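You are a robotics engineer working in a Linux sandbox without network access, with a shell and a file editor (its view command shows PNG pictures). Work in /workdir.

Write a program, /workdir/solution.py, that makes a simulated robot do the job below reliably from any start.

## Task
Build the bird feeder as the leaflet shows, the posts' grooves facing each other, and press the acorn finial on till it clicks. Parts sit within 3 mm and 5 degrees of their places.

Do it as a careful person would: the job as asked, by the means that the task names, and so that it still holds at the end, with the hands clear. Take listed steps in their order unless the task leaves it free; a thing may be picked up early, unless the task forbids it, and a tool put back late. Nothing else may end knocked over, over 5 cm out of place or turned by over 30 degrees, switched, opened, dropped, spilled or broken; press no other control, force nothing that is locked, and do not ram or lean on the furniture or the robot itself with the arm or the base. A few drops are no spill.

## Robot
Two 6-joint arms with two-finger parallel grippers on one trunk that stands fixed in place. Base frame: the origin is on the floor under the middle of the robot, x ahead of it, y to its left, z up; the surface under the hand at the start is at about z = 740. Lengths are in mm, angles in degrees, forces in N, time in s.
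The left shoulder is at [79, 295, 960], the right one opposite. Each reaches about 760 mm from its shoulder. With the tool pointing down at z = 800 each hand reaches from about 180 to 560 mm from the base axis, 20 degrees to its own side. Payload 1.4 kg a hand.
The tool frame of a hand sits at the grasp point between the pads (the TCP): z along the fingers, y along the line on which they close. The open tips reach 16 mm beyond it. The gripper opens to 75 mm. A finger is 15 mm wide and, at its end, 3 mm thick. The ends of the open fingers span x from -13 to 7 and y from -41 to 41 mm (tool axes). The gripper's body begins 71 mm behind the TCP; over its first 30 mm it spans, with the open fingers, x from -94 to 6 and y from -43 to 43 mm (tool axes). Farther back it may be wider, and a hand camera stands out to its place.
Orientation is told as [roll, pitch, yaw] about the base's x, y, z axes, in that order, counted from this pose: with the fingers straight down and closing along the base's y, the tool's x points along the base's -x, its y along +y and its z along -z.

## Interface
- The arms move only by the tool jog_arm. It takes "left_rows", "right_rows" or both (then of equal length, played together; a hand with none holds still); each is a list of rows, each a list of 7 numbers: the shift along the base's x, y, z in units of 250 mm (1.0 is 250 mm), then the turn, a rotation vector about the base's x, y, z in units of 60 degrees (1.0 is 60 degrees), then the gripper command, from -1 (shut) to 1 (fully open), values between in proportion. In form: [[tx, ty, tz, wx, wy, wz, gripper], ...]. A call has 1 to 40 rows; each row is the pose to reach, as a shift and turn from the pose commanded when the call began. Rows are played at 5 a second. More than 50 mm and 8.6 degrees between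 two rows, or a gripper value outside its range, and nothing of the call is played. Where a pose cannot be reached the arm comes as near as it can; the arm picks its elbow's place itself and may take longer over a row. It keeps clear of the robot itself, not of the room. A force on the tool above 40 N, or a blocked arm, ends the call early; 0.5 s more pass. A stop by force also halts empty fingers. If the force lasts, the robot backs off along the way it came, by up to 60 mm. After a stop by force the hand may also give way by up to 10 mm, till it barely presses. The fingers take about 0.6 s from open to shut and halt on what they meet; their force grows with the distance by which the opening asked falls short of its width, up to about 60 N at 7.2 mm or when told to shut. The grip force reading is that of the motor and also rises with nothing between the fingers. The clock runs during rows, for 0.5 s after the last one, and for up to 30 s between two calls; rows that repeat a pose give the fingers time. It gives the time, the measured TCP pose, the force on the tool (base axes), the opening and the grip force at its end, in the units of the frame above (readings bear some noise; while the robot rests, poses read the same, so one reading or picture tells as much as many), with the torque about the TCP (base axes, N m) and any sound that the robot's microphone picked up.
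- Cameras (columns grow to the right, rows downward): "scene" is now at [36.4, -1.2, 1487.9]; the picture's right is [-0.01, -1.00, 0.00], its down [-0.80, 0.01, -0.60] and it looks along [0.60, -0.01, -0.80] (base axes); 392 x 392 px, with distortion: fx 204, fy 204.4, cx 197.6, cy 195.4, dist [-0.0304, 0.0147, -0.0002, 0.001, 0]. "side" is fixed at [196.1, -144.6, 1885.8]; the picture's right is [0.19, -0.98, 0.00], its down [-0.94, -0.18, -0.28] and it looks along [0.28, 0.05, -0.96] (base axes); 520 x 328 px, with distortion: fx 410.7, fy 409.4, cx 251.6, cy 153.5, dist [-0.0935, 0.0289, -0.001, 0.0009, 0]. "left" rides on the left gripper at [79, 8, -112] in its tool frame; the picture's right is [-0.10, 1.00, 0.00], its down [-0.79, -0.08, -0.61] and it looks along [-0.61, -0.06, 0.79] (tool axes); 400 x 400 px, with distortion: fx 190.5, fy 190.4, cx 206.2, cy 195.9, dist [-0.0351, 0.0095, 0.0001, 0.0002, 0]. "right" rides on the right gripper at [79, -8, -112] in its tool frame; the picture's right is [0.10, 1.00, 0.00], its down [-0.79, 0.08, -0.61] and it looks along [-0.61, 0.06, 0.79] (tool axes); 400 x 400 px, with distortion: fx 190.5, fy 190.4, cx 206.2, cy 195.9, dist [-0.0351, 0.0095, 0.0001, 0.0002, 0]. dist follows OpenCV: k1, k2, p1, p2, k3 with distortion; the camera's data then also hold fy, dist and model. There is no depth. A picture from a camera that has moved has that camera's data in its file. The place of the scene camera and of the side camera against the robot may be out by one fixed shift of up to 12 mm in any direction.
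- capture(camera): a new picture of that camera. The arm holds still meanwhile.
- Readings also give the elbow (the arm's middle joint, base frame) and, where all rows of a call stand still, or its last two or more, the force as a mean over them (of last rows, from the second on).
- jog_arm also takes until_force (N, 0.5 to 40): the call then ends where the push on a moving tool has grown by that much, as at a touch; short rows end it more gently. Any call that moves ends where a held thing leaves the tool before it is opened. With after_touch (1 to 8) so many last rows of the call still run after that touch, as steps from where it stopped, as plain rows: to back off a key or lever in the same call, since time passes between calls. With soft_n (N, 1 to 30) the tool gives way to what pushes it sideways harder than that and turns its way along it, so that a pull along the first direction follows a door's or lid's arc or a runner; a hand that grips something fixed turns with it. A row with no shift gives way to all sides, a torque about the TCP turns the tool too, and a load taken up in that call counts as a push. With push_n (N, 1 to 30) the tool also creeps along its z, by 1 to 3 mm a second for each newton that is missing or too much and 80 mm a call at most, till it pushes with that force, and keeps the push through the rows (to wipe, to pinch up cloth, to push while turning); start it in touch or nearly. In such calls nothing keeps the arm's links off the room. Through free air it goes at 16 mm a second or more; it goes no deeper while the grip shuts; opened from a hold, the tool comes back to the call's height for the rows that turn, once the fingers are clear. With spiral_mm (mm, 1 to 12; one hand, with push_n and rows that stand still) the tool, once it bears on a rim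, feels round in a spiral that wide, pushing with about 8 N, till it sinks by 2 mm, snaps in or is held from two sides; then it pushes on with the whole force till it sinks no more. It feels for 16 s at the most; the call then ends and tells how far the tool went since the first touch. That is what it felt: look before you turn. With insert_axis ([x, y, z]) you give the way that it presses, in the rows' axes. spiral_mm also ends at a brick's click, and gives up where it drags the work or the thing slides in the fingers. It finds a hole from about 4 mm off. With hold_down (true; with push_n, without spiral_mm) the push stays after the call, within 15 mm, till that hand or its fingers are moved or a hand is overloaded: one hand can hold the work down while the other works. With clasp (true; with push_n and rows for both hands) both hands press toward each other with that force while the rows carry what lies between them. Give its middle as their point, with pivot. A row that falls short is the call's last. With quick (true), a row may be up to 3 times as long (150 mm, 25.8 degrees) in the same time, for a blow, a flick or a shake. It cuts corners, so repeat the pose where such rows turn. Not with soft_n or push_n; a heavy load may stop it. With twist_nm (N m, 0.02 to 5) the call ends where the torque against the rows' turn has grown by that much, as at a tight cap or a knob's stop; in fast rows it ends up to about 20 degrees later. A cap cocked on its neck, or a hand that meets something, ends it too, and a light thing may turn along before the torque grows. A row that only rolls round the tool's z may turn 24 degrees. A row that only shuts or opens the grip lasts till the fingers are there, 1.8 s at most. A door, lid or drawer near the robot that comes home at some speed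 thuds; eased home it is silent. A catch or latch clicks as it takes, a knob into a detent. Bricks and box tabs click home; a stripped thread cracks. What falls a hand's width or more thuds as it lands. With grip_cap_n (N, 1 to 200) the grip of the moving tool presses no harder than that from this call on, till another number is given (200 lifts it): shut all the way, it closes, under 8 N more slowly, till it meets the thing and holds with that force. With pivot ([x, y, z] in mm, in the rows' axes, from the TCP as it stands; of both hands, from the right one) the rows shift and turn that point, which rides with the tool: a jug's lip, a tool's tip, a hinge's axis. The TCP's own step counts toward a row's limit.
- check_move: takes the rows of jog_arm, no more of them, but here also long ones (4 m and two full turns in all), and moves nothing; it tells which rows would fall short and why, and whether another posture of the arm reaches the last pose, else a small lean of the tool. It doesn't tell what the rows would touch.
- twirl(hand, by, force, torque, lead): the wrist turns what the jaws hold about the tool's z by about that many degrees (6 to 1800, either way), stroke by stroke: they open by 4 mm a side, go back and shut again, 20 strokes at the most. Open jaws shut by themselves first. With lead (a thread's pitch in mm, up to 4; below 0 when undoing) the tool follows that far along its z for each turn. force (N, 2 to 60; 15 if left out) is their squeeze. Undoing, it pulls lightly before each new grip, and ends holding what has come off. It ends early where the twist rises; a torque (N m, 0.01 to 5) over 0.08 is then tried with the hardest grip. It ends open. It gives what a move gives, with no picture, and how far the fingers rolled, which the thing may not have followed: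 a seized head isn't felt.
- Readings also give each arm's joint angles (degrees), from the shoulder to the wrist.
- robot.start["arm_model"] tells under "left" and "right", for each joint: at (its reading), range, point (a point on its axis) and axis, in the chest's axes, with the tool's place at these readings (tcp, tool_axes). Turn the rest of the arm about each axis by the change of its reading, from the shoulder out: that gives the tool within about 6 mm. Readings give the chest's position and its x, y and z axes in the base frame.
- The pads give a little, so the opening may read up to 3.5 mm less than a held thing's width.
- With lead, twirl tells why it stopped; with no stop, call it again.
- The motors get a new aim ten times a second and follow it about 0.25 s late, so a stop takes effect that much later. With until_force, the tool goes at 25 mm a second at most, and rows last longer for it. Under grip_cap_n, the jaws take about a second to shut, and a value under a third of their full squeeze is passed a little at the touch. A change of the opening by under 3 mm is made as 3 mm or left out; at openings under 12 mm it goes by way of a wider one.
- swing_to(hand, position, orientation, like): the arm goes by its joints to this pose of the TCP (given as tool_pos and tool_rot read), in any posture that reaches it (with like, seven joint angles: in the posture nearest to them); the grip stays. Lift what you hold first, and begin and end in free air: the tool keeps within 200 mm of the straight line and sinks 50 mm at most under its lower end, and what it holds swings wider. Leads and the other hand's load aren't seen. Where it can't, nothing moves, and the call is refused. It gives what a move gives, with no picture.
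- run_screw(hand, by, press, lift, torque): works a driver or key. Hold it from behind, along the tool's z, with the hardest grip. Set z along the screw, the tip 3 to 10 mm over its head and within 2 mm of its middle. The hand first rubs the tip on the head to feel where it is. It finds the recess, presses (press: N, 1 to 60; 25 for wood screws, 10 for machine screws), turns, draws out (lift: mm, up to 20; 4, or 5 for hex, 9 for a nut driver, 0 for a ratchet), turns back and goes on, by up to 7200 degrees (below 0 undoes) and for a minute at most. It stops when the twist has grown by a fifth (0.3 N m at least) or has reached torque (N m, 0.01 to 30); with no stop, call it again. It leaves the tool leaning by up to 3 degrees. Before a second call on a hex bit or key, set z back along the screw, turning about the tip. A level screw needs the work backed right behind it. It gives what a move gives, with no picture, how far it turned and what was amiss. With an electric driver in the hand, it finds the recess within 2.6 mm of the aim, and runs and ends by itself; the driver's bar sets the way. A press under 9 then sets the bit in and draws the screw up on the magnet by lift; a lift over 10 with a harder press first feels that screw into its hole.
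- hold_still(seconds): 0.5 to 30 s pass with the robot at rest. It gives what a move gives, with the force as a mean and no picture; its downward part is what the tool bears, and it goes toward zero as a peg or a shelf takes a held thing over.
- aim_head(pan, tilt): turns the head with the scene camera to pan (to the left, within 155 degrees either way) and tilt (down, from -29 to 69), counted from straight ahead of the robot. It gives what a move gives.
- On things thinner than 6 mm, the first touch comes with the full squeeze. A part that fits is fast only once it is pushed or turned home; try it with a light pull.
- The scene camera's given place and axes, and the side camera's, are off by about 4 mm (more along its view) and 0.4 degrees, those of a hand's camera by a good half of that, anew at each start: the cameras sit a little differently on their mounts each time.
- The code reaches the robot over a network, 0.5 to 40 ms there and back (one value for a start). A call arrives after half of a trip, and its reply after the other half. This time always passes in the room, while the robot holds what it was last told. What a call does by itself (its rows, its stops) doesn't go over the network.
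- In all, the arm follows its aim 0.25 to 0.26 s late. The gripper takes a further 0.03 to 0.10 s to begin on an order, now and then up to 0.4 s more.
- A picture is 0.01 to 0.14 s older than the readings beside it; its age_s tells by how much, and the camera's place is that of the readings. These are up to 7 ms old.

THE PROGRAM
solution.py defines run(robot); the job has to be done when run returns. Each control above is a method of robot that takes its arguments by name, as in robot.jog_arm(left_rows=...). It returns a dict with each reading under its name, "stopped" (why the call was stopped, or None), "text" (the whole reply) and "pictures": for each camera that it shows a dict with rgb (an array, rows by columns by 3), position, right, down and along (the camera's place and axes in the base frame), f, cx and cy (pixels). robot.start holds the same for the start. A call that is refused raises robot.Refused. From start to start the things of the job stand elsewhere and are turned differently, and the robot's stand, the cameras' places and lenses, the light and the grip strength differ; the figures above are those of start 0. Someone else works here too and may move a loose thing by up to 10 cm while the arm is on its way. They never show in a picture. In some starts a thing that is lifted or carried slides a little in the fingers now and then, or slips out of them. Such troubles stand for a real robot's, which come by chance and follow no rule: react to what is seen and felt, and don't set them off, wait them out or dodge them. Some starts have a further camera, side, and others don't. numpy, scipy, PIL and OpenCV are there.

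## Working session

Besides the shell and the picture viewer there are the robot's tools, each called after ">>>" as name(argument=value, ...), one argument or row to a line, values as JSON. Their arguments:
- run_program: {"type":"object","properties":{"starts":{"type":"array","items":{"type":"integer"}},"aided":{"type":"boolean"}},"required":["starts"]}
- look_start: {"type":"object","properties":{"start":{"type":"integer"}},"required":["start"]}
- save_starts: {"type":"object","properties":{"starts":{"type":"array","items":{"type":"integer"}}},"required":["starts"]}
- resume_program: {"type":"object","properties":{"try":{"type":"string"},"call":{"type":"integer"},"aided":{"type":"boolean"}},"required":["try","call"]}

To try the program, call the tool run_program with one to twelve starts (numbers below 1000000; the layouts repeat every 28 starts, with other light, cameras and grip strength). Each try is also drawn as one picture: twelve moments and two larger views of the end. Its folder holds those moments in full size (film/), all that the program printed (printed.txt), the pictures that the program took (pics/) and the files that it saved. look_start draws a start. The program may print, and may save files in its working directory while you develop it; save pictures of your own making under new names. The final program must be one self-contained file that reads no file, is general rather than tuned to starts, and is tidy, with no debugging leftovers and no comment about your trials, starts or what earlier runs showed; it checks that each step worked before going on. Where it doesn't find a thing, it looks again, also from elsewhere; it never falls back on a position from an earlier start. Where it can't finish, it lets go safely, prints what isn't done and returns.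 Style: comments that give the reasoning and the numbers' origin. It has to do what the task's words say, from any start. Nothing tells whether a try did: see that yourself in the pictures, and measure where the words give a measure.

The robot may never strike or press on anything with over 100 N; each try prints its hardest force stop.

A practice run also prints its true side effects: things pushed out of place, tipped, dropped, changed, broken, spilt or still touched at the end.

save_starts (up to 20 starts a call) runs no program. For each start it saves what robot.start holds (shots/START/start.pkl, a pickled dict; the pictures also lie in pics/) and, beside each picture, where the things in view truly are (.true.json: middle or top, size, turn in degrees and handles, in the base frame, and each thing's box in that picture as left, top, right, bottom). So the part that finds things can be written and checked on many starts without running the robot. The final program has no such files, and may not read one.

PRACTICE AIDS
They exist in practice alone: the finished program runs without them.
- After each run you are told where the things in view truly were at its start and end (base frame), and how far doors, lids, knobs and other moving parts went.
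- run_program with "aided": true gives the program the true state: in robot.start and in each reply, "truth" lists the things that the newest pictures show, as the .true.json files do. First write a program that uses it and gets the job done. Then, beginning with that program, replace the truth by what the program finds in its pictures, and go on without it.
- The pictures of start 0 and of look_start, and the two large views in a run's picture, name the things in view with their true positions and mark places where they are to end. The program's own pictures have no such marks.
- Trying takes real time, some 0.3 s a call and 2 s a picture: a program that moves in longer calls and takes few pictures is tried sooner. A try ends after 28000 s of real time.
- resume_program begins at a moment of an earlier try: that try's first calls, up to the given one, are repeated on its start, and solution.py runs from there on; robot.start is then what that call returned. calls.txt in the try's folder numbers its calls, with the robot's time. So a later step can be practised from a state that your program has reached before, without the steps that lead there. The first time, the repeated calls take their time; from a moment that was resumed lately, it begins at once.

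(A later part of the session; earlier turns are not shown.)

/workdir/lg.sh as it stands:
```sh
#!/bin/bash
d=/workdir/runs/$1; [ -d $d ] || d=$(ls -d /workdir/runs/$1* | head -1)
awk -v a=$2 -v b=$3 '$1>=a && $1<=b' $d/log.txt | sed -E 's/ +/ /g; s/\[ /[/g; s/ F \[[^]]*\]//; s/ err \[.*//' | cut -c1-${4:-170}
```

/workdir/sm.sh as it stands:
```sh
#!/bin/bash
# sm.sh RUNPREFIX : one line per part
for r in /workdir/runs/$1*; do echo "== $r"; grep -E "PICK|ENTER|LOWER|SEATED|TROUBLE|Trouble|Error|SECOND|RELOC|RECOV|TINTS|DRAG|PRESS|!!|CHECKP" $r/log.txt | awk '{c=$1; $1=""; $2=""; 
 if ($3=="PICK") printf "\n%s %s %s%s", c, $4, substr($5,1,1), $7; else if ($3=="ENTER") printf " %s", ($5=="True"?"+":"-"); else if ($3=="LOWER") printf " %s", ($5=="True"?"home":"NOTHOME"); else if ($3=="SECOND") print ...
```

>>> run_program(
  starts=[156,157,158,159,160,161,162,163,164,165,166,167],
)

```text
start 156: the program ran to its end; ended at 743 s after 353 calls; force stops 0; side effects: none; picture: runs/035_start156/film.png
truly, at the start (base frame, mm): feeder base middle [499.0, 26.0, 758.0], turned -73.0 degrees; seed cone middle [660.0, 130.0, 758.0], turned 72.0 degrees; grooved post middle [616.0, 441.0, 813.0], turned -86.0 degrees; grooved post middle [620.0, 381.0, 813.0], turned -86.0 degrees; grooved post middle [625.0, 321.0, 813.0], turned -86.0 degrees; grooved post middle [629.0, 261.0, 813.0], turned -86.0 degrees; port wall middle [480.0, 452.0, 797.0], turned -5.0 degrees; window pane middle [469.0, 333.0, 797.0], turned -5.0 degrees; port wall middle [474.0, 392.0, 797.0], turned -5.0 degrees; window pane middle [463.0, 273.0, 797.0], turned -5.0 degrees; top frame middle [389.0, -362.0, 746.0], turned 97.0 degrees; feeder roof middle [675.0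, -320.0, 787.0], turned -6.0 degrees; round cupola roof middle [350.0, -164.0, 749.0], turned -149.0 degrees; acorn finial middle [456.0, -231.0, 752.0], turned -154.0 degrees; panel rack middle [472.0, 362.0, 754.0], turned -95.0 degrees; post rack middle [623.0, 351.0, 753.0], turned -86.0 degrees
truly, at the end (base frame, mm): feeder base middle [498.0, 26.0, 758.0], turned -73.0 degrees; seed cone middle [498.0, 26.0, 782.0], turned 59.0 degrees; grooved post middle [436.0, 60.0, 811.0], turned -73.0 degrees; grooved post middle [465.0, -37.0, 811.0], turned 17.0 degrees; grooved post middle [532.0, 88.0, 811.0], turned -164.0 degrees; grooved post middle [561.0, -7.0, 811.0], turned 107.0 degrees; port wall middle [512.0, -22.0, 813.0], turned 17.0 degrees; window pane middle [450.0, 11.0, 813.0], turned -73.0 degrees; port wall middle [483.0, 74.0, 813.0], turned 16.0 degrees; window pane middle [546.0, 41.0, 813.0], turned -73.0 degrees; top frame middle [498.0, 27.0, 870.0], turned 107.0 degrees; feeder roof middle [497.0, 27.0, 915.0], turned 17.0 degrees; round cupola roof middle [497.0, 27.0, 943.0], turned -117.0 degrees; acorn finial middle [497.0, 27.0, 970.0], turned -149.0 degrees; panel rack middle [471.0, 362.0, 754.0], turned -96.0 degrees
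The feeder is built, and the acorn has clicked.
calls 353 pics 98 sim 743 real 1197 cpu 44

start 157: the program ran to its end; ended at 870 s after 410 calls; force stops 0; side effects: none; picture: runs/035_start157/film.png
truly, at the start (base frame, mm): feeder base middle [485.0, -4.0, 758.0], turned -90.0 degrees; seed cone middle [659.0, -206.0, 758.0], turned 84.0 degrees; grooved post middle [515.0, 389.0, 813.0], turned -77.0 degrees; grooved post middle [528.0, 331.0, 813.0], turned -77.0 degrees; grooved post middle [541.0, 272.0, 813.0], turned -77.0 degrees; grooved post middle [555.0, 214.0, 813.0], turned -77.0 degrees; port wall middle [389.0, 318.0, 797.0], turned -8.0 degrees; window pane middle [372.0, 199.0, 797.0], turned -8.0 degrees; port wall middle [380.0, 258.0, 797.0], turned -8.0 degrees; window pane middle [364.0, 139.0, 797.0], turned -8.0 degrees; top frame middle [357.0, -291.0, 746.0], turned 6.0 degrees; feeder roof middle [526.0, -368.0, 787.0], turned -87.0 degrees; round cupola roof middle [329.0, 19.0, 749.0], turned 115.0 degrees; acorn finial middle [471.0, -160.0, 752.0], turned -103.0 degrees; panel rack middle [376.0, 228.0, 754.0], turned -98.0 degrees; post rack middle [535.0, 301.0, 753.0], turned -77.0 degrees
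truly, at the end (base frame, mm): feeder base middle [514.0, -11.0, 758.0], turned -63.0 degrees; seed cone middle [514.0, -10.0, 782.0], turned 153.0 degrees; grooved post middle [447.0, 11.0, 811.0], turned -62.0 degrees; grooved post middle [536.0, 57.0, 811.0], turned -152.0 degrees; grooved post middle [582.0, -32.0, 811.0], turned 117.0 degrees; grooved post middle [493.0, -78.0, 811.0], turned 26.0 degrees; port wall middle [491.0, 34.0, 813.0], turned 27.0 degrees; window pane middle [470.0, -33.0, 813.0], turned -62.0 degrees; port wall middle [537.0, -56.0, 813.0], turned 28.0 degrees; window pane middle [559.0, 13.0, 813.0], turned -63.0 degrees; top frame middle [514.0, -11.0, 870.0], turned 27.0 degrees; feeder roof middle [514.0, -11.0, 915.0], turned -63.0 degrees; round cupola roof middle [514.0, -12.0, 943.0], turned 39.0 degrees; acorn finial middle [514.0, -11.0, 970.0], turned -172.0 degrees; panel rack middle [376.0, 228.0, 754.0], turned -98.0 degrees
The feeder is built, and the acorn has clicked.
calls 410 pics 113 sim 870 real 1340 cpu 64

start 158: the program ran to its end; ended at 765 s after 380 calls; force stops 0; side effects: none; picture: runs/035_start158/film.png
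truly, at the start (base frame, mm): feeder base middle [457.0, -24.0, 758.0], turned 113.0 degrees; seed cone middle [467.0, -255.0, 758.0], turned -96.0 degrees; grooved post middle [606.0, 338.0, 813.0], turned -89.0 degrees; grooved post middle [607.0, 278.0, 813.0], turned -89.0 degrees; grooved post middle [608.0, 218.0, 813.0], turned -89.0 degrees; grooved post middle [610.0, 158.0, 813.0], turned -89.0 degrees; port wall middle [369.0, 324.0, 797.0], turned 24.0 degrees; window pane middle [419.0, 215.0, 797.0], turned 24.0 degrees; port wall middle [394.0, 269.0, 797.0], turned 24.0 degrees; window pane middle [444.0, 160.0, 797.0], turned 24.0 degrees; top frame middle [347.0, -396.0, 746.0], turned -73.0 degrees; feeder roof middle [551.0, -436.0, 787.0], turned 78.0 degrees; round cupola roof middle [550.0, -214.0, 749.0], turned 120.0 degrees; acorn finial middle [343.0, -242.0, 752.0], turned 140.0 degrees; panel rack middle [406.0, 242.0, 754.0], turned -66.0 degrees; post rack middle [608.0, 248.0, 753.0], turned -89.0 degrees
truly, at the end (base frame, mm): feeder base middle [456.0, -24.0, 758.0], turned 113.0 degrees; seed cone middle [457.0, -24.0, 782.0], turned -61.0 degrees; grooved post middle [390.0, 2.0, 811.0], turned -65.0 degrees; grooved post middle [482.0, 42.0, 811.0], turned -157.0 degrees; grooved post middle [430.0, -90.0, 811.0], turned 22.0 degrees; grooved post middle [522.0, -50.0, 811.0], turned 113.0 degrees; port wall middle [436.0, 22.0, 813.0], turned 23.0 degrees; window pane middle [411.0, -44.0, 813.0], turned -67.0 degrees; port wall middle [475.0, -70.0, 813.0], turned 23.0 degrees; window pane middle [503.0, -5.0, 813.0], turned -67.0 degrees; top frame middle [456.0, -24.0, 870.0], turned -67.0 degrees; feeder roof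 middle [456.0, -25.0, 915.0], turned 113.0 degrees; round cupola roof middle [456.0, -25.0, 943.0], turned 142.0 degrees; acorn finial middle [456.0, -25.0, 970.0], turned -143.0 degrees; panel rack middle [406.0, 242.0, 754.0], turned -66.0 degrees
The feeder is built, and the acorn has clicked.
calls 380 pics 102 sim 765 real 1219 cpu 48

start 159: the program ran to its end; ended at 770 s after 371 calls; force stops 0; side effects: none; picture: runs/035_start159/film.png
truly, at the start (base frame, mm): feeder base middle [400.0, -40.0, 758.0], turned 76.0 degrees; seed cone middle [558.0, 64.0, 758.0], turned -74.0 degrees; grooved post middle [569.0, 403.0, 813.0], turned -72.0 degrees; grooved post middle [587.0, 346.0, 813.0], turned -72.0 degrees; grooved post middle [606.0, 289.0, 813.0], turned -72.0 degrees; grooved post middle [624.0, 232.0, 813.0], turned -72.0 degrees; port wall middle [409.0, 325.0, 797.0], turned -4.0 degrees; window pane middle [400.0, 205.0, 797.0], turned -4.0 degrees; port wall middle [405.0, 265.0, 797.0], turned -4.0 degrees; window pane middle [396.0, 145.0, 797.0], turned -4.0 degrees; top frame middle [385.0, -416.0, 746.0], turned 0.0 degrees; feeder roof middle [569.0, -341.0, 787.0], turned -71.0 degrees; round cupola roof middle [610.0, -65.0, 749.0], turned 54.0 degrees; acorn finial middle [322.0, -197.0, 752.0], turned 22.0 degrees; panel rack middle [402.0, 235.0, 754.0], turned -94.0 degrees; post rack middle [596.0, 318.0, 753.0], turned -72.0 degrees
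truly, at the end (base frame, mm): feeder base middle [400.0, -40.0, 758.0], turned 76.0 degrees; seed cone middle [400.0, -39.0, 782.0], turned -70.0 degrees; grooved post middle [340.0, -77.0, 811.0], turned -14.0 degrees; grooved post middle [437.0, -100.0, 811.0], turned 77.0 degrees; grooved post middle [461.0, -3.0, 811.0], turned 166.0 degrees; grooved post middle [364.0, 21.0, 811.0], turned -103.0 degrees; port wall middle [352.0, -28.0, 813.0], turned -103.0 degrees; window pane middle [413.0, 9.0, 813.0], turned -14.0 degrees; port wall middle [449.0, -52.0, 813.0], turned -104.0 degrees; window pane middle [389.0, -89.0, 813.0], turned -13.0 degrees; top frame middle [401.0, -40.0, 870.0], turned 76.0 degrees; feeder roof middle [401.0, -41.0, 915.0], turned -14.0 degrees; round cupola roof middle [402.0, -41.0, 943.0], turned 54.0 degrees; acorn finial middle [401.0, -41.0, 970.0], turned 171.0 degrees; panel rack middle [402.0, 235.0, 754.0], turned -94.0 degrees
324 the acorn is not where it was
The feeder is built, and the acorn has clicked.
calls 371 pics 100 sim 770 real 1199 cpu 47

start 160: the program ran to its end; ended at 805 s after 382 calls; force stops 0; side effects: none; picture: runs/035_start160/film.png
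truly, at the start (base frame, mm): feeder base middle [477.0, -29.0, 758.0], turned 98.0 degrees; seed cone middle [287.0, -245.0, 758.0], turned -152.0 degrees; grooved post middle [515.0, 312.0, 813.0], turned -84.0 degrees; grooved post middle [522.0, 253.0, 813.0], turned -84.0 degrees; grooved post middle [528.0, 193.0, 813.0], turned -84.0 degrees; grooved post middle [535.0, 134.0, 813.0], turned -84.0 degrees; port wall middle [296.0, 326.0, 797.0], turned 6.0 degrees; window pane middle [309.0, 207.0, 797.0], turned 6.0 degrees; port wall middle [302.0, 266.0, 797.0], turned 6.0 degrees; window pane middle [316.0, 147.0, 797.0], turned 6.0 degrees; top frame middle [427.0, -429.0, 746.0], turned 20.0 degrees; feeder roof middle [657.0, -358.0, 787.0], turned 161.0 degrees; round cupola roof middle [283.0, 21.0, 749.0], turned -167.0 degrees; acorn finial middle [456.0, -202.0, 752.0], turned -51.0 degrees; panel rack middle [306.0, 236.0, 754.0], turned -84.0 degrees; post rack middle [525.0, 223.0, 753.0], turned -84.0 degrees
truly, at the end (base frame, mm): feeder base middle [476.0, -29.0, 758.0], turned 98.0 degrees; seed cone middle [477.0, -30.0, 782.0], turned -89.0 degrees; grooved post middle [420.0, 13.0, 811.0], turned -82.0 degrees; grooved post middle [519.0, 28.0, 811.0], turned -172.0 degrees; grooved post middle [533.0, -72.0, 811.0], turned 98.0 degrees; grooved post middle [434.0, -86.0, 811.0], turned 8.0 degrees; port wall middle [427.0, -37.0, 813.0], turned -81.0 degrees; window pane middle [469.0, 21.0, 813.0], turned 8.0 degrees; port wall middle [526.0, -23.0, 813.0], turned -82.0 degrees; window pane middle [483.0, -79.0, 813.0], turned 8.0 degrees; top frame middle [476.0, -29.0, 870.0], turned 98.0 degrees; feeder roof middle [475.0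, -28.0, 915.0], turned -172.0 degrees; round cupola roof middle [475.0, -29.0, 943.0], turned 143.0 degrees; acorn finial middle [475.0, -28.0, 970.0], turned -126.0 degrees; panel rack middle [305.0, 238.0, 754.0], turned -84.0 degrees
269 the frame is not where it was
301 the base is not where it was
The feeder is built, and the acorn has clicked.
calls 382 pics 106 sim 805 real 1246 cpu 58

start 161: the program ran to its end; ended at 752 s after 364 calls; force stops 0; side effects: none; picture: runs/035_start161/film.png
truly, at the start (base frame, mm): feeder base middle [485.0, -59.0, 758.0], turned -102.0 degrees; seed cone middle [418.0, -286.0, 758.0], turned 120.0 degrees; grooved post middle [519.0, 332.0, 813.0], turned -92.0 degrees; grooved post middle [517.0, 272.0, 813.0], turned -92.0 degrees; grooved post middle [516.0, 212.0, 813.0], turned -92.0 degrees; grooved post middle [514.0, 152.0, 813.0], turned -92.0 degrees; port wall middle [312.0, 337.0, 797.0], turned 17.0 degrees; window pane middle [346.0, 222.0, 797.0], turned 17.0 degrees; port wall middle [329.0, 279.0, 797.0], turned 17.0 degrees; window pane middle [364.0, 164.0, 797.0], turned 17.0 degrees; top frame middle [272.0, -392.0, 746.0], turned -73.0 degrees; feeder roof middle [474.0, -482.0, 787.0], turned -2.0 degrees; round cupola roof middle [310.0, -257.0, 749.0], turned 51.0 degrees; acorn finial middle [343.0, -156.0, 752.0], turned 99.0 degrees; panel rack middle [338.0, 251.0, 754.0], turned -73.0 degrees
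truly, at the end (base frame, mm): feeder base middle [469.0, -29.0, 758.0], turned -75.0 degrees; seed cone middle [469.0, -29.0, 782.0], turned 174.0 degrees; grooved post middle [407.0, 7.0, 811.0], turned -75.0 degrees; grooved post middle [433.0, -90.0, 811.0], turned 15.0 degrees; grooved post middle [504.0, 33.0, 811.0], turned -165.0 degrees; grooved post middle [530.0, -64.0, 811.0], turned 105.0 degrees; port wall middle [456.0, 21.0, 813.0], turned 15.0 degrees; window pane middle [420.0, -41.0, 813.0], turned -75.0 degrees; port wall middle [482.0, -77.0, 813.0], turned 15.0 degrees; window pane middle [517.0, -15.0, 813.0], turned -75.0 degrees; top frame middle [469.0, -28.0, 870.0], turned -165.0 degrees; feeder roof middle [468.0, -27.0, 915.0], turned 15.0 degrees; round cupola roof middle [468.0, -28.0, 943.0], turned 149.0 degrees; acorn finial middle [468.0, -27.0, 970.0], turned -148.0 degrees; panel rack middle [338.0, 251.0, 754.0], turned -73.0 degrees
The feeder is built, and the acorn has clicked.
calls 364 pics 98 sim 752 real 1259 cpu 56

start 162: the program ran to its end; ended at 845 s after 412 calls; force stops 0; side effects: none; picture: runs/035_start162/film.png
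truly, at the start (base frame, mm): feeder base middle [559.0, -67.0, 758.0], turned -94.0 degrees; seed cone middle [367.0, -185.0, 758.0], turned 100.0 degrees; grooved post middle [565.0, 259.0, 813.0], turned -93.0 degrees; grooved post middle [563.0, 199.0, 813.0], turned -93.0 degrees; grooved post middle [560.0, 139.0, 813.0], turned -93.0 degrees; grooved post middle [557.0, 79.0, 813.0], turned -93.0 degrees; port wall middle [413.0, 342.0, 797.0], turned -3.0 degrees; window pane middle [407.0, 222.0, 797.0], turned -3.0 degrees; port wall middle [410.0, 282.0, 797.0], turned -3.0 degrees; window pane middle [404.0, 162.0, 797.0], turned -3.0 degrees; top frame middle [420.0, -390.0, 746.0], turned -75.0 degrees; feeder roof middle [638.0, -499.0, 787.0], turned 140.0 degrees; round cupola roof middle [457.0, -235.0, 749.0], turned 14.0 degrees; acorn finial middle [391.0, -117.0, 752.0], turned -50.0 degrees; panel rack middle [408.0, 252.0, 754.0], turned -93.0 degrees
truly, at the end (base frame, mm): feeder base middle [451.0, -100.0, 758.0], turned -82.0 degrees; seed cone middle [452.0, -100.0, 782.0], turned 124.0 degrees; grooved post middle [395.0, -57.0, 811.0], turned -82.0 degrees; grooved post middle [409.0, -156.0, 811.0], turned 8.0 degrees; grooved post middle [508.0, -142.0, 811.0], turned 98.0 degrees; grooved post middle [494.0, -43.0, 811.0], turned -172.0 degrees; port wall middle [444.0, -50.0, 813.0], turned 8.0 degrees; window pane middle [402.0, -107.0, 813.0], turned -81.0 degrees; port wall middle [459.0, -149.0, 813.0], turned -172.0 degrees; window pane middle [501.0, -93.0, 813.0], turned -81.0 degrees; top frame middle [451.0, -99.0, 870.0], turned -82.0 degrees; feeder roof middle [451.0, -99.0, 915.0], turned -171.0 degrees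; round cupola roof middle [450.0, -100.0, 943.0], turned 44.0 degrees; acorn finial middle [451.0, -99.0, 970.0], turned -175.0 degrees; panel rack middle [408.0, 252.0, 754.0], turned -93.0 degrees
The feeder is built, and the acorn has clicked.
calls 412 pics 112 sim 845 real 1388 cpu 62

start 163: the program ran to its end; ended at 681 s after 336 calls; force stops 0; side effects: none; picture: runs/035_start163/film.png
truly, at the start (base frame, mm): feeder base middle [376.0, 0.0, 758.0], turned 110.0 degrees; seed cone middle [569.0, -77.0, 758.0], turned 101.0 degrees; grooved post middle [557.0, 375.0, 813.0], turned -83.0 degrees; grooved post middle [564.0, 316.0, 813.0], turned -83.0 degrees; grooved post middle [572.0, 256.0, 813.0], turned -83.0 degrees; grooved post middle [579.0, 197.0, 813.0], turned -83.0 degrees; port wall middle [366.0, 375.0, 797.0], turned 19.0 degrees; window pane middle [405.0, 261.0, 797.0], turned 19.0 degrees; port wall middle [385.0, 318.0, 797.0], turned 19.0 degrees; window pane middle [425.0, 205.0, 797.0], turned 19.0 degrees; top frame middle [319.0, -384.0, 746.0], turned 4.0 degrees; feeder roof middle [504.0, -349.0, 787.0], turned 80.0 degrees; round cupola roof middle [538.0, 57.0, 749.0], turned 2.0 degrees; acorn finial middle [639.0, -67.0, 752.0], turned 54.0 degrees; panel rack middle [395.0, 290.0, 754.0], turned -71.0 degrees; post rack middle [568.0, 286.0, 753.0], turned -83.0 degrees
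truly, at the end (base frame, mm): feeder base middle [376.0, 0.0, 758.0], turned 110.0 degrees; seed cone middle [376.0, 0.0, 782.0], turned 114.0 degrees; grooved post middle [312.0, 30.0, 811.0], turned -70.0 degrees; grooved post middle [406.0, 64.0, 811.0], turned -160.0 degrees; grooved post middle [347.0, -64.0, 811.0], turned 20.0 degrees; grooved post middle [441.0, -30.0, 811.0], turned 110.0 degrees; port wall middle [395.0, -47.0, 813.0], turned 20.0 degrees; window pane middle [330.0, -16.0, 813.0], turned -70.0 degrees; port wall middle [360.0, 47.0, 813.0], turned 20.0 degrees; window pane middle [423.0, 18.0, 813.0], turned -70.0 degrees; top frame middle [377.0, 1.0, 870.0], turned 20.0 degrees; feeder roof middle [377.0, 1.0, 915.0], turned 110.0 degrees; round cupola roof middle [377.0, 2.0, 943.0], turned 22.0 degrees; acorn finial middle [377.0, 1.0, 970.0], turned 156.0 degrees; panel rack middle [395.0, 290.0, 754.0], turned -71.0 degrees
The feeder is built, and the acorn has clicked.
calls 336 pics 91 sim 681 real 1031 cpu 41

start 164: the program ran to its end; ended at 1319 s after 408 calls; force stops 0; side effects: none; picture: runs/035_start164/film.png
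truly, at the start (base frame, mm): feeder base middle [446.0, -119.0, 758.0], turned -161.0 degrees; seed cone middle [624.0, -53.0, 758.0], turned 27.0 degrees; grooved post middle [552.0, 224.0, 813.0], turned -102.0 degrees; grooved post middle [539.0, 165.0, 813.0], turned -102.0 degrees; grooved post middle [527.0, 106.0, 813.0], turned -102.0 degrees; grooved post middle [514.0, 48.0, 813.0], turned -102.0 degrees; port wall middle [339.0, 292.0, 797.0], turned 10.0 degrees; window pane middle [360.0, 174.0, 797.0], turned 10.0 degrees; port wall middle [349.0, 233.0, 797.0], turned 10.0 degrees; window pane middle [370.0, 115.0, 797.0], turned 10.0 degrees; top frame middle [344.0, -513.0, 746.0], turned -21.0 degrees; feeder roof middle [637.0, -457.0, 787.0], turned 172.0 degrees; round cupola roof middle [459.0, -290.0, 749.0], turned 83.0 degrees; acorn finial middle [272.0, -222.0, 752.0], turned 112.0 degrees; panel rack middle [354.0, 203.0, 754.0], turned -80.0 degrees; post rack middle [533.0, 136.0, 753.0], turned -102.0 degrees
truly, at the end (base frame, mm): feeder base middle [330.0, -113.0, 758.0], turned -176.0 degrees; seed cone middle [392.0, -111.0, 786.0], turned 27.0 degrees; grooved post middle [552.0, 224.0, 813.0], turned -102.0 degrees; grooved post middle [539.0, 165.0, 813.0], turned -102.0 degrees; grooved post middle [527.0, 106.0, 813.0], turned -102.0 degrees; grooved post middle [514.0, 48.0, 813.0], turned -102.0 degrees; port wall middle [339.0, 292.0, 797.0], turned 10.0 degrees; window pane middle [360.0, 174.0, 797.0], turned 10.0 degrees; port wall middle [349.0, 233.0, 797.0], turned 10.0 degrees; window pane middle [370.0, 115.0, 797.0], turned 10.0 degrees; top frame middle [344.0, -513.0, 746.0], turned -21.0 degrees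; feeder roof middle [637.0, -457.0, 787.0], turned 172.0 degrees; round cupola roof middle [459.0, -290.0, 749.0], turned 83.0 degrees; acorn finial middle [250.0, -228.0, 751.0], turned -137.0 degrees; panel rack middle [354.0, 203.0, 754.0], turned -80.0 degrees
24 the cone is not where it was
51 the cone is not where it was
102 the cone is not where it was
146 the cone is not where it was
203 the cone is not where it was
240 the cone is not where it was
301 the cone is not to be found
354 the cone is not to be found
407 the cone is not to be found
Giving up, as the cone is not to be found. Not done: cone, post, post, post, post, wall, wall, pane, pane, frame, roof, cupola, acorn, the acorn's click
calls 408 pics 144 sim 1319 real 1151 cpu 154

start 165: the program ran to its end; ended at 696 s after 354 calls; force stops 0; side effects: none; picture: runs/035_start165/film.png
truly, at the start (base frame, mm): feeder base middle [496.0, 89.0, 758.0], turned 3.0 degrees; seed cone middle [438.0, -63.0, 758.0], turned -97.0 degrees; grooved post middle [519.0, 468.0, 813.0], turned -82.0 degrees; grooved post middle [528.0, 408.0, 813.0], turned -82.0 degrees; grooved post middle [536.0, 349.0, 813.0], turned -82.0 degrees; grooved post middle [545.0, 290.0, 813.0], turned -82.0 degrees; port wall middle [397.0, 421.0, 797.0], turned -11.0 degrees; window pane middle [375.0, 303.0, 797.0], turned -11.0 degrees; port wall middle [386.0, 362.0, 797.0], turned -11.0 degrees; window pane middle [363.0, 244.0, 797.0], turned -11.0 degrees; top frame middle [442.0, -285.0, 746.0], turned -79.0 degrees; feeder roof middle [663.0, -239.0, 787.0], turned -37.0 degrees; round cupola roof middle [392.0, -153.0, 749.0], turned -15.0 degrees; acorn finial middle [350.0, 43.0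, 752.0], turned 93.0 degrees; panel rack middle [380.0, 332.0, 754.0], turned -101.0 degrees; post rack middle [532.0, 379.0, 753.0], turned -82.0 degrees
truly, at the end (base frame, mm): feeder base middle [494.0, 87.0, 758.0], turned 15.0 degrees; seed cone middle [494.0, 87.0, 782.0], turned -60.0 degrees; grooved post middle [433.0, 123.0, 811.0], turned -75.0 degrees; grooved post middle [459.0, 26.0, 811.0], turned 15.0 degrees; grooved post middle [530.0, 149.0, 811.0], turned -163.0 degrees; grooved post middle [556.0, 52.0, 811.0], turned 105.0 degrees; port wall middle [543.0, 101.0, 813.0], turned -75.0 degrees; window pane middle [481.0, 136.0, 813.0], turned 15.0 degrees; port wall middle [445.0, 75.0, 813.0], turned -75.0 degrees; window pane middle [506.0, 39.0, 813.0], turned 15.0 degrees; top frame middle [494.0, 88.0, 870.0], turned -75.0 degrees; feeder roof middle [493.0, 88.0, 915.0], turned 15.0 degrees; round cupola roof middle [493.0, 89.0, 943.0], turned 19.0 degrees; acorn finial middle [493.0, 88.0, 970.0], turned 147.0 degrees; panel rack middle [380.0, 332.0, 754.0], turned -101.0 degrees; post rack middle [532.0, 379.0, 753.0], turned -82.0 degrees
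277 the roof is not where it was
The feeder is built, and the acorn has clicked.
calls 354 pics 98 sim 696 real 1085 cpu 48

start 166: the program ran to its end; ended at 759 s after 361 calls; force stops 0; side effects: none; picture: runs/035_start166/film.png
truly, at the start (base frame, mm): feeder base middle [453.0, -42.0, 758.0], turned -162.0 degrees; seed cone middle [538.0, -215.0, 758.0], turned -102.0 degrees; grooved post middle [496.0, 293.0, 813.0], turned -110.0 degrees; grooved post middle [476.0, 237.0, 813.0], turned -110.0 degrees; grooved post middle [455.0, 180.0, 813.0], turned -110.0 degrees; grooved post middle [434.0, 124.0, 813.0], turned -110.0 degrees; port wall middle [289.0, 311.0, 797.0], turned 6.0 degrees; window pane middle [302.0, 192.0, 797.0], turned 6.0 degrees; port wall middle [295.0, 252.0, 797.0], turned 6.0 degrees; window pane middle [308.0, 132.0, 797.0], turned 6.0 degrees; top frame middle [286.0, -404.0, 746.0], turned -173.0 degrees; feeder roof middle [499.0, -405.0, 787.0], turned 125.0 degrees; round cupola roof middle [258.0, -255.0, 749.0], turned 160.0 degrees; acorn finial middle [471.0, -205.0, 752.0], turned -39.0 degrees; panel rack middle [298.0, 222.0, 754.0], turned -84.0 degrees; post rack middle [465.0, 209.0, 753.0], turned -110.0 degrees
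truly, at the end (base frame, mm): feeder base middle [453.0, -42.0, 758.0], turned -162.0 degrees; seed cone middle [454.0, -42.0, 782.0], turned -77.0 degrees; grooved post middle [390.0, -10.0, 811.0], turned -72.0 degrees; grooved post middle [486.0, 21.0, 811.0], turned -162.0 degrees; grooved post middle [421.0, -105.0, 811.0], turned 18.0 degrees; grooved post middle [516.0, -75.0, 811.0], turned 108.0 degrees; port wall middle [405.0, -57.0, 813.0], turned -72.0 degrees; window pane middle [439.0, 6.0, 813.0], turned 18.0 degrees; port wall middle [500.0, -26.0, 813.0], turned -72.0 degrees; window pane middle [469.0, -90.0, 813.0], turned 18.0 degrees; top frame middle [453.0, -41.0, 870.0], turned 18.0 degrees; feeder roof middle [454.0, -41.0, 915.0], turned -162.0 degrees; round cupola roof middle [453.0, -40.0, 943.0], turned -167.0 degrees; acorn finial middle [454.0, -40.0, 970.0], turned -127.0 degrees; panel rack middle [298.0, 222.0, 754.0], turned -84.0 degrees
162 the left arm is held up
The feeder is built, and the acorn has clicked.
calls 361 pics 97 sim 758 real 1262 cpu 53

start 167: the program ran to its end; ended at 872 s after 416 calls; force stops 0; side effects: none; picture: runs/035_start167/film.png
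truly, at the start (base frame, mm): feeder base middle [490.0, -89.0, 758.0], turned -78.0 degrees; seed cone middle [396.0, -335.0, 758.0], turned -178.0 degrees; grooved post middle [712.0, 188.0, 813.0], turned -106.0 degrees; grooved post middle [696.0, 130.0, 813.0], turned -106.0 degrees; grooved post middle [680.0, 72.0, 813.0], turned -106.0 degrees; grooved post middle [663.0, 15.0, 813.0], turned -106.0 degrees; port wall middle [445.0, 266.0, 797.0], turned 24.0 degrees; window pane middle [495.0, 157.0, 797.0], turned 24.0 degrees; port wall middle [470.0, 211.0, 797.0], turned 24.0 degrees; window pane middle [519.0, 102.0, 797.0], turned 24.0 degrees; top frame middle [423.0, -468.0, 746.0], turned 110.0 degrees; feeder roof middle [632.0, -377.0, 787.0], turned -63.0 degrees; round cupola roof middle [439.0, -252.0, 749.0], turned -172.0 degrees; acorn finial middle [717.0, -121.0, 752.0], turned -93.0 degrees; panel rack middle [482.0, 184.0, 754.0], turned -66.0 degrees
truly, at the end (base frame, mm): feeder base middle [490.0, -89.0, 758.0], turned -78.0 degrees; seed cone middle [490.0, -90.0, 782.0], turned -154.0 degrees; grooved post middle [430.0, -50.0, 811.0], turned -78.0 degrees; grooved post middle [528.0, -30.0, 811.0], turned -168.0 degrees; grooved post middle [451.0, -148.0, 811.0], turned 12.0 degrees; grooved post middle [549.0, -128.0, 811.0], turned 102.0 degrees; port wall middle [539.0, -78.0, 813.0], turned -78.0 degrees; window pane middle [480.0, -40.0, 813.0], turned 12.0 degrees; port wall middle [440.0, -98.0, 813.0], turned -78.0 degrees; window pane middle [500.0, -138.0, 813.0], turned 12.0 degrees; top frame middle [489.0, -89.0, 870.0], turned -168.0 degrees; feeder roof middle [490.0, -89.0, 915.0], turned -78.0 degrees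; round cupola roof middle [490.0, -90.0, 943.0], turned -165.0 degrees; acorn finial middle [490.0, -89.0, 970.0], turned 145.0 degrees
44 the acorn is not where it was
207 the left arm cannot reach
The feeder is built, and the acorn has clicked.
calls 416 pics 114 sim 872 real 1345 cpu 50
```

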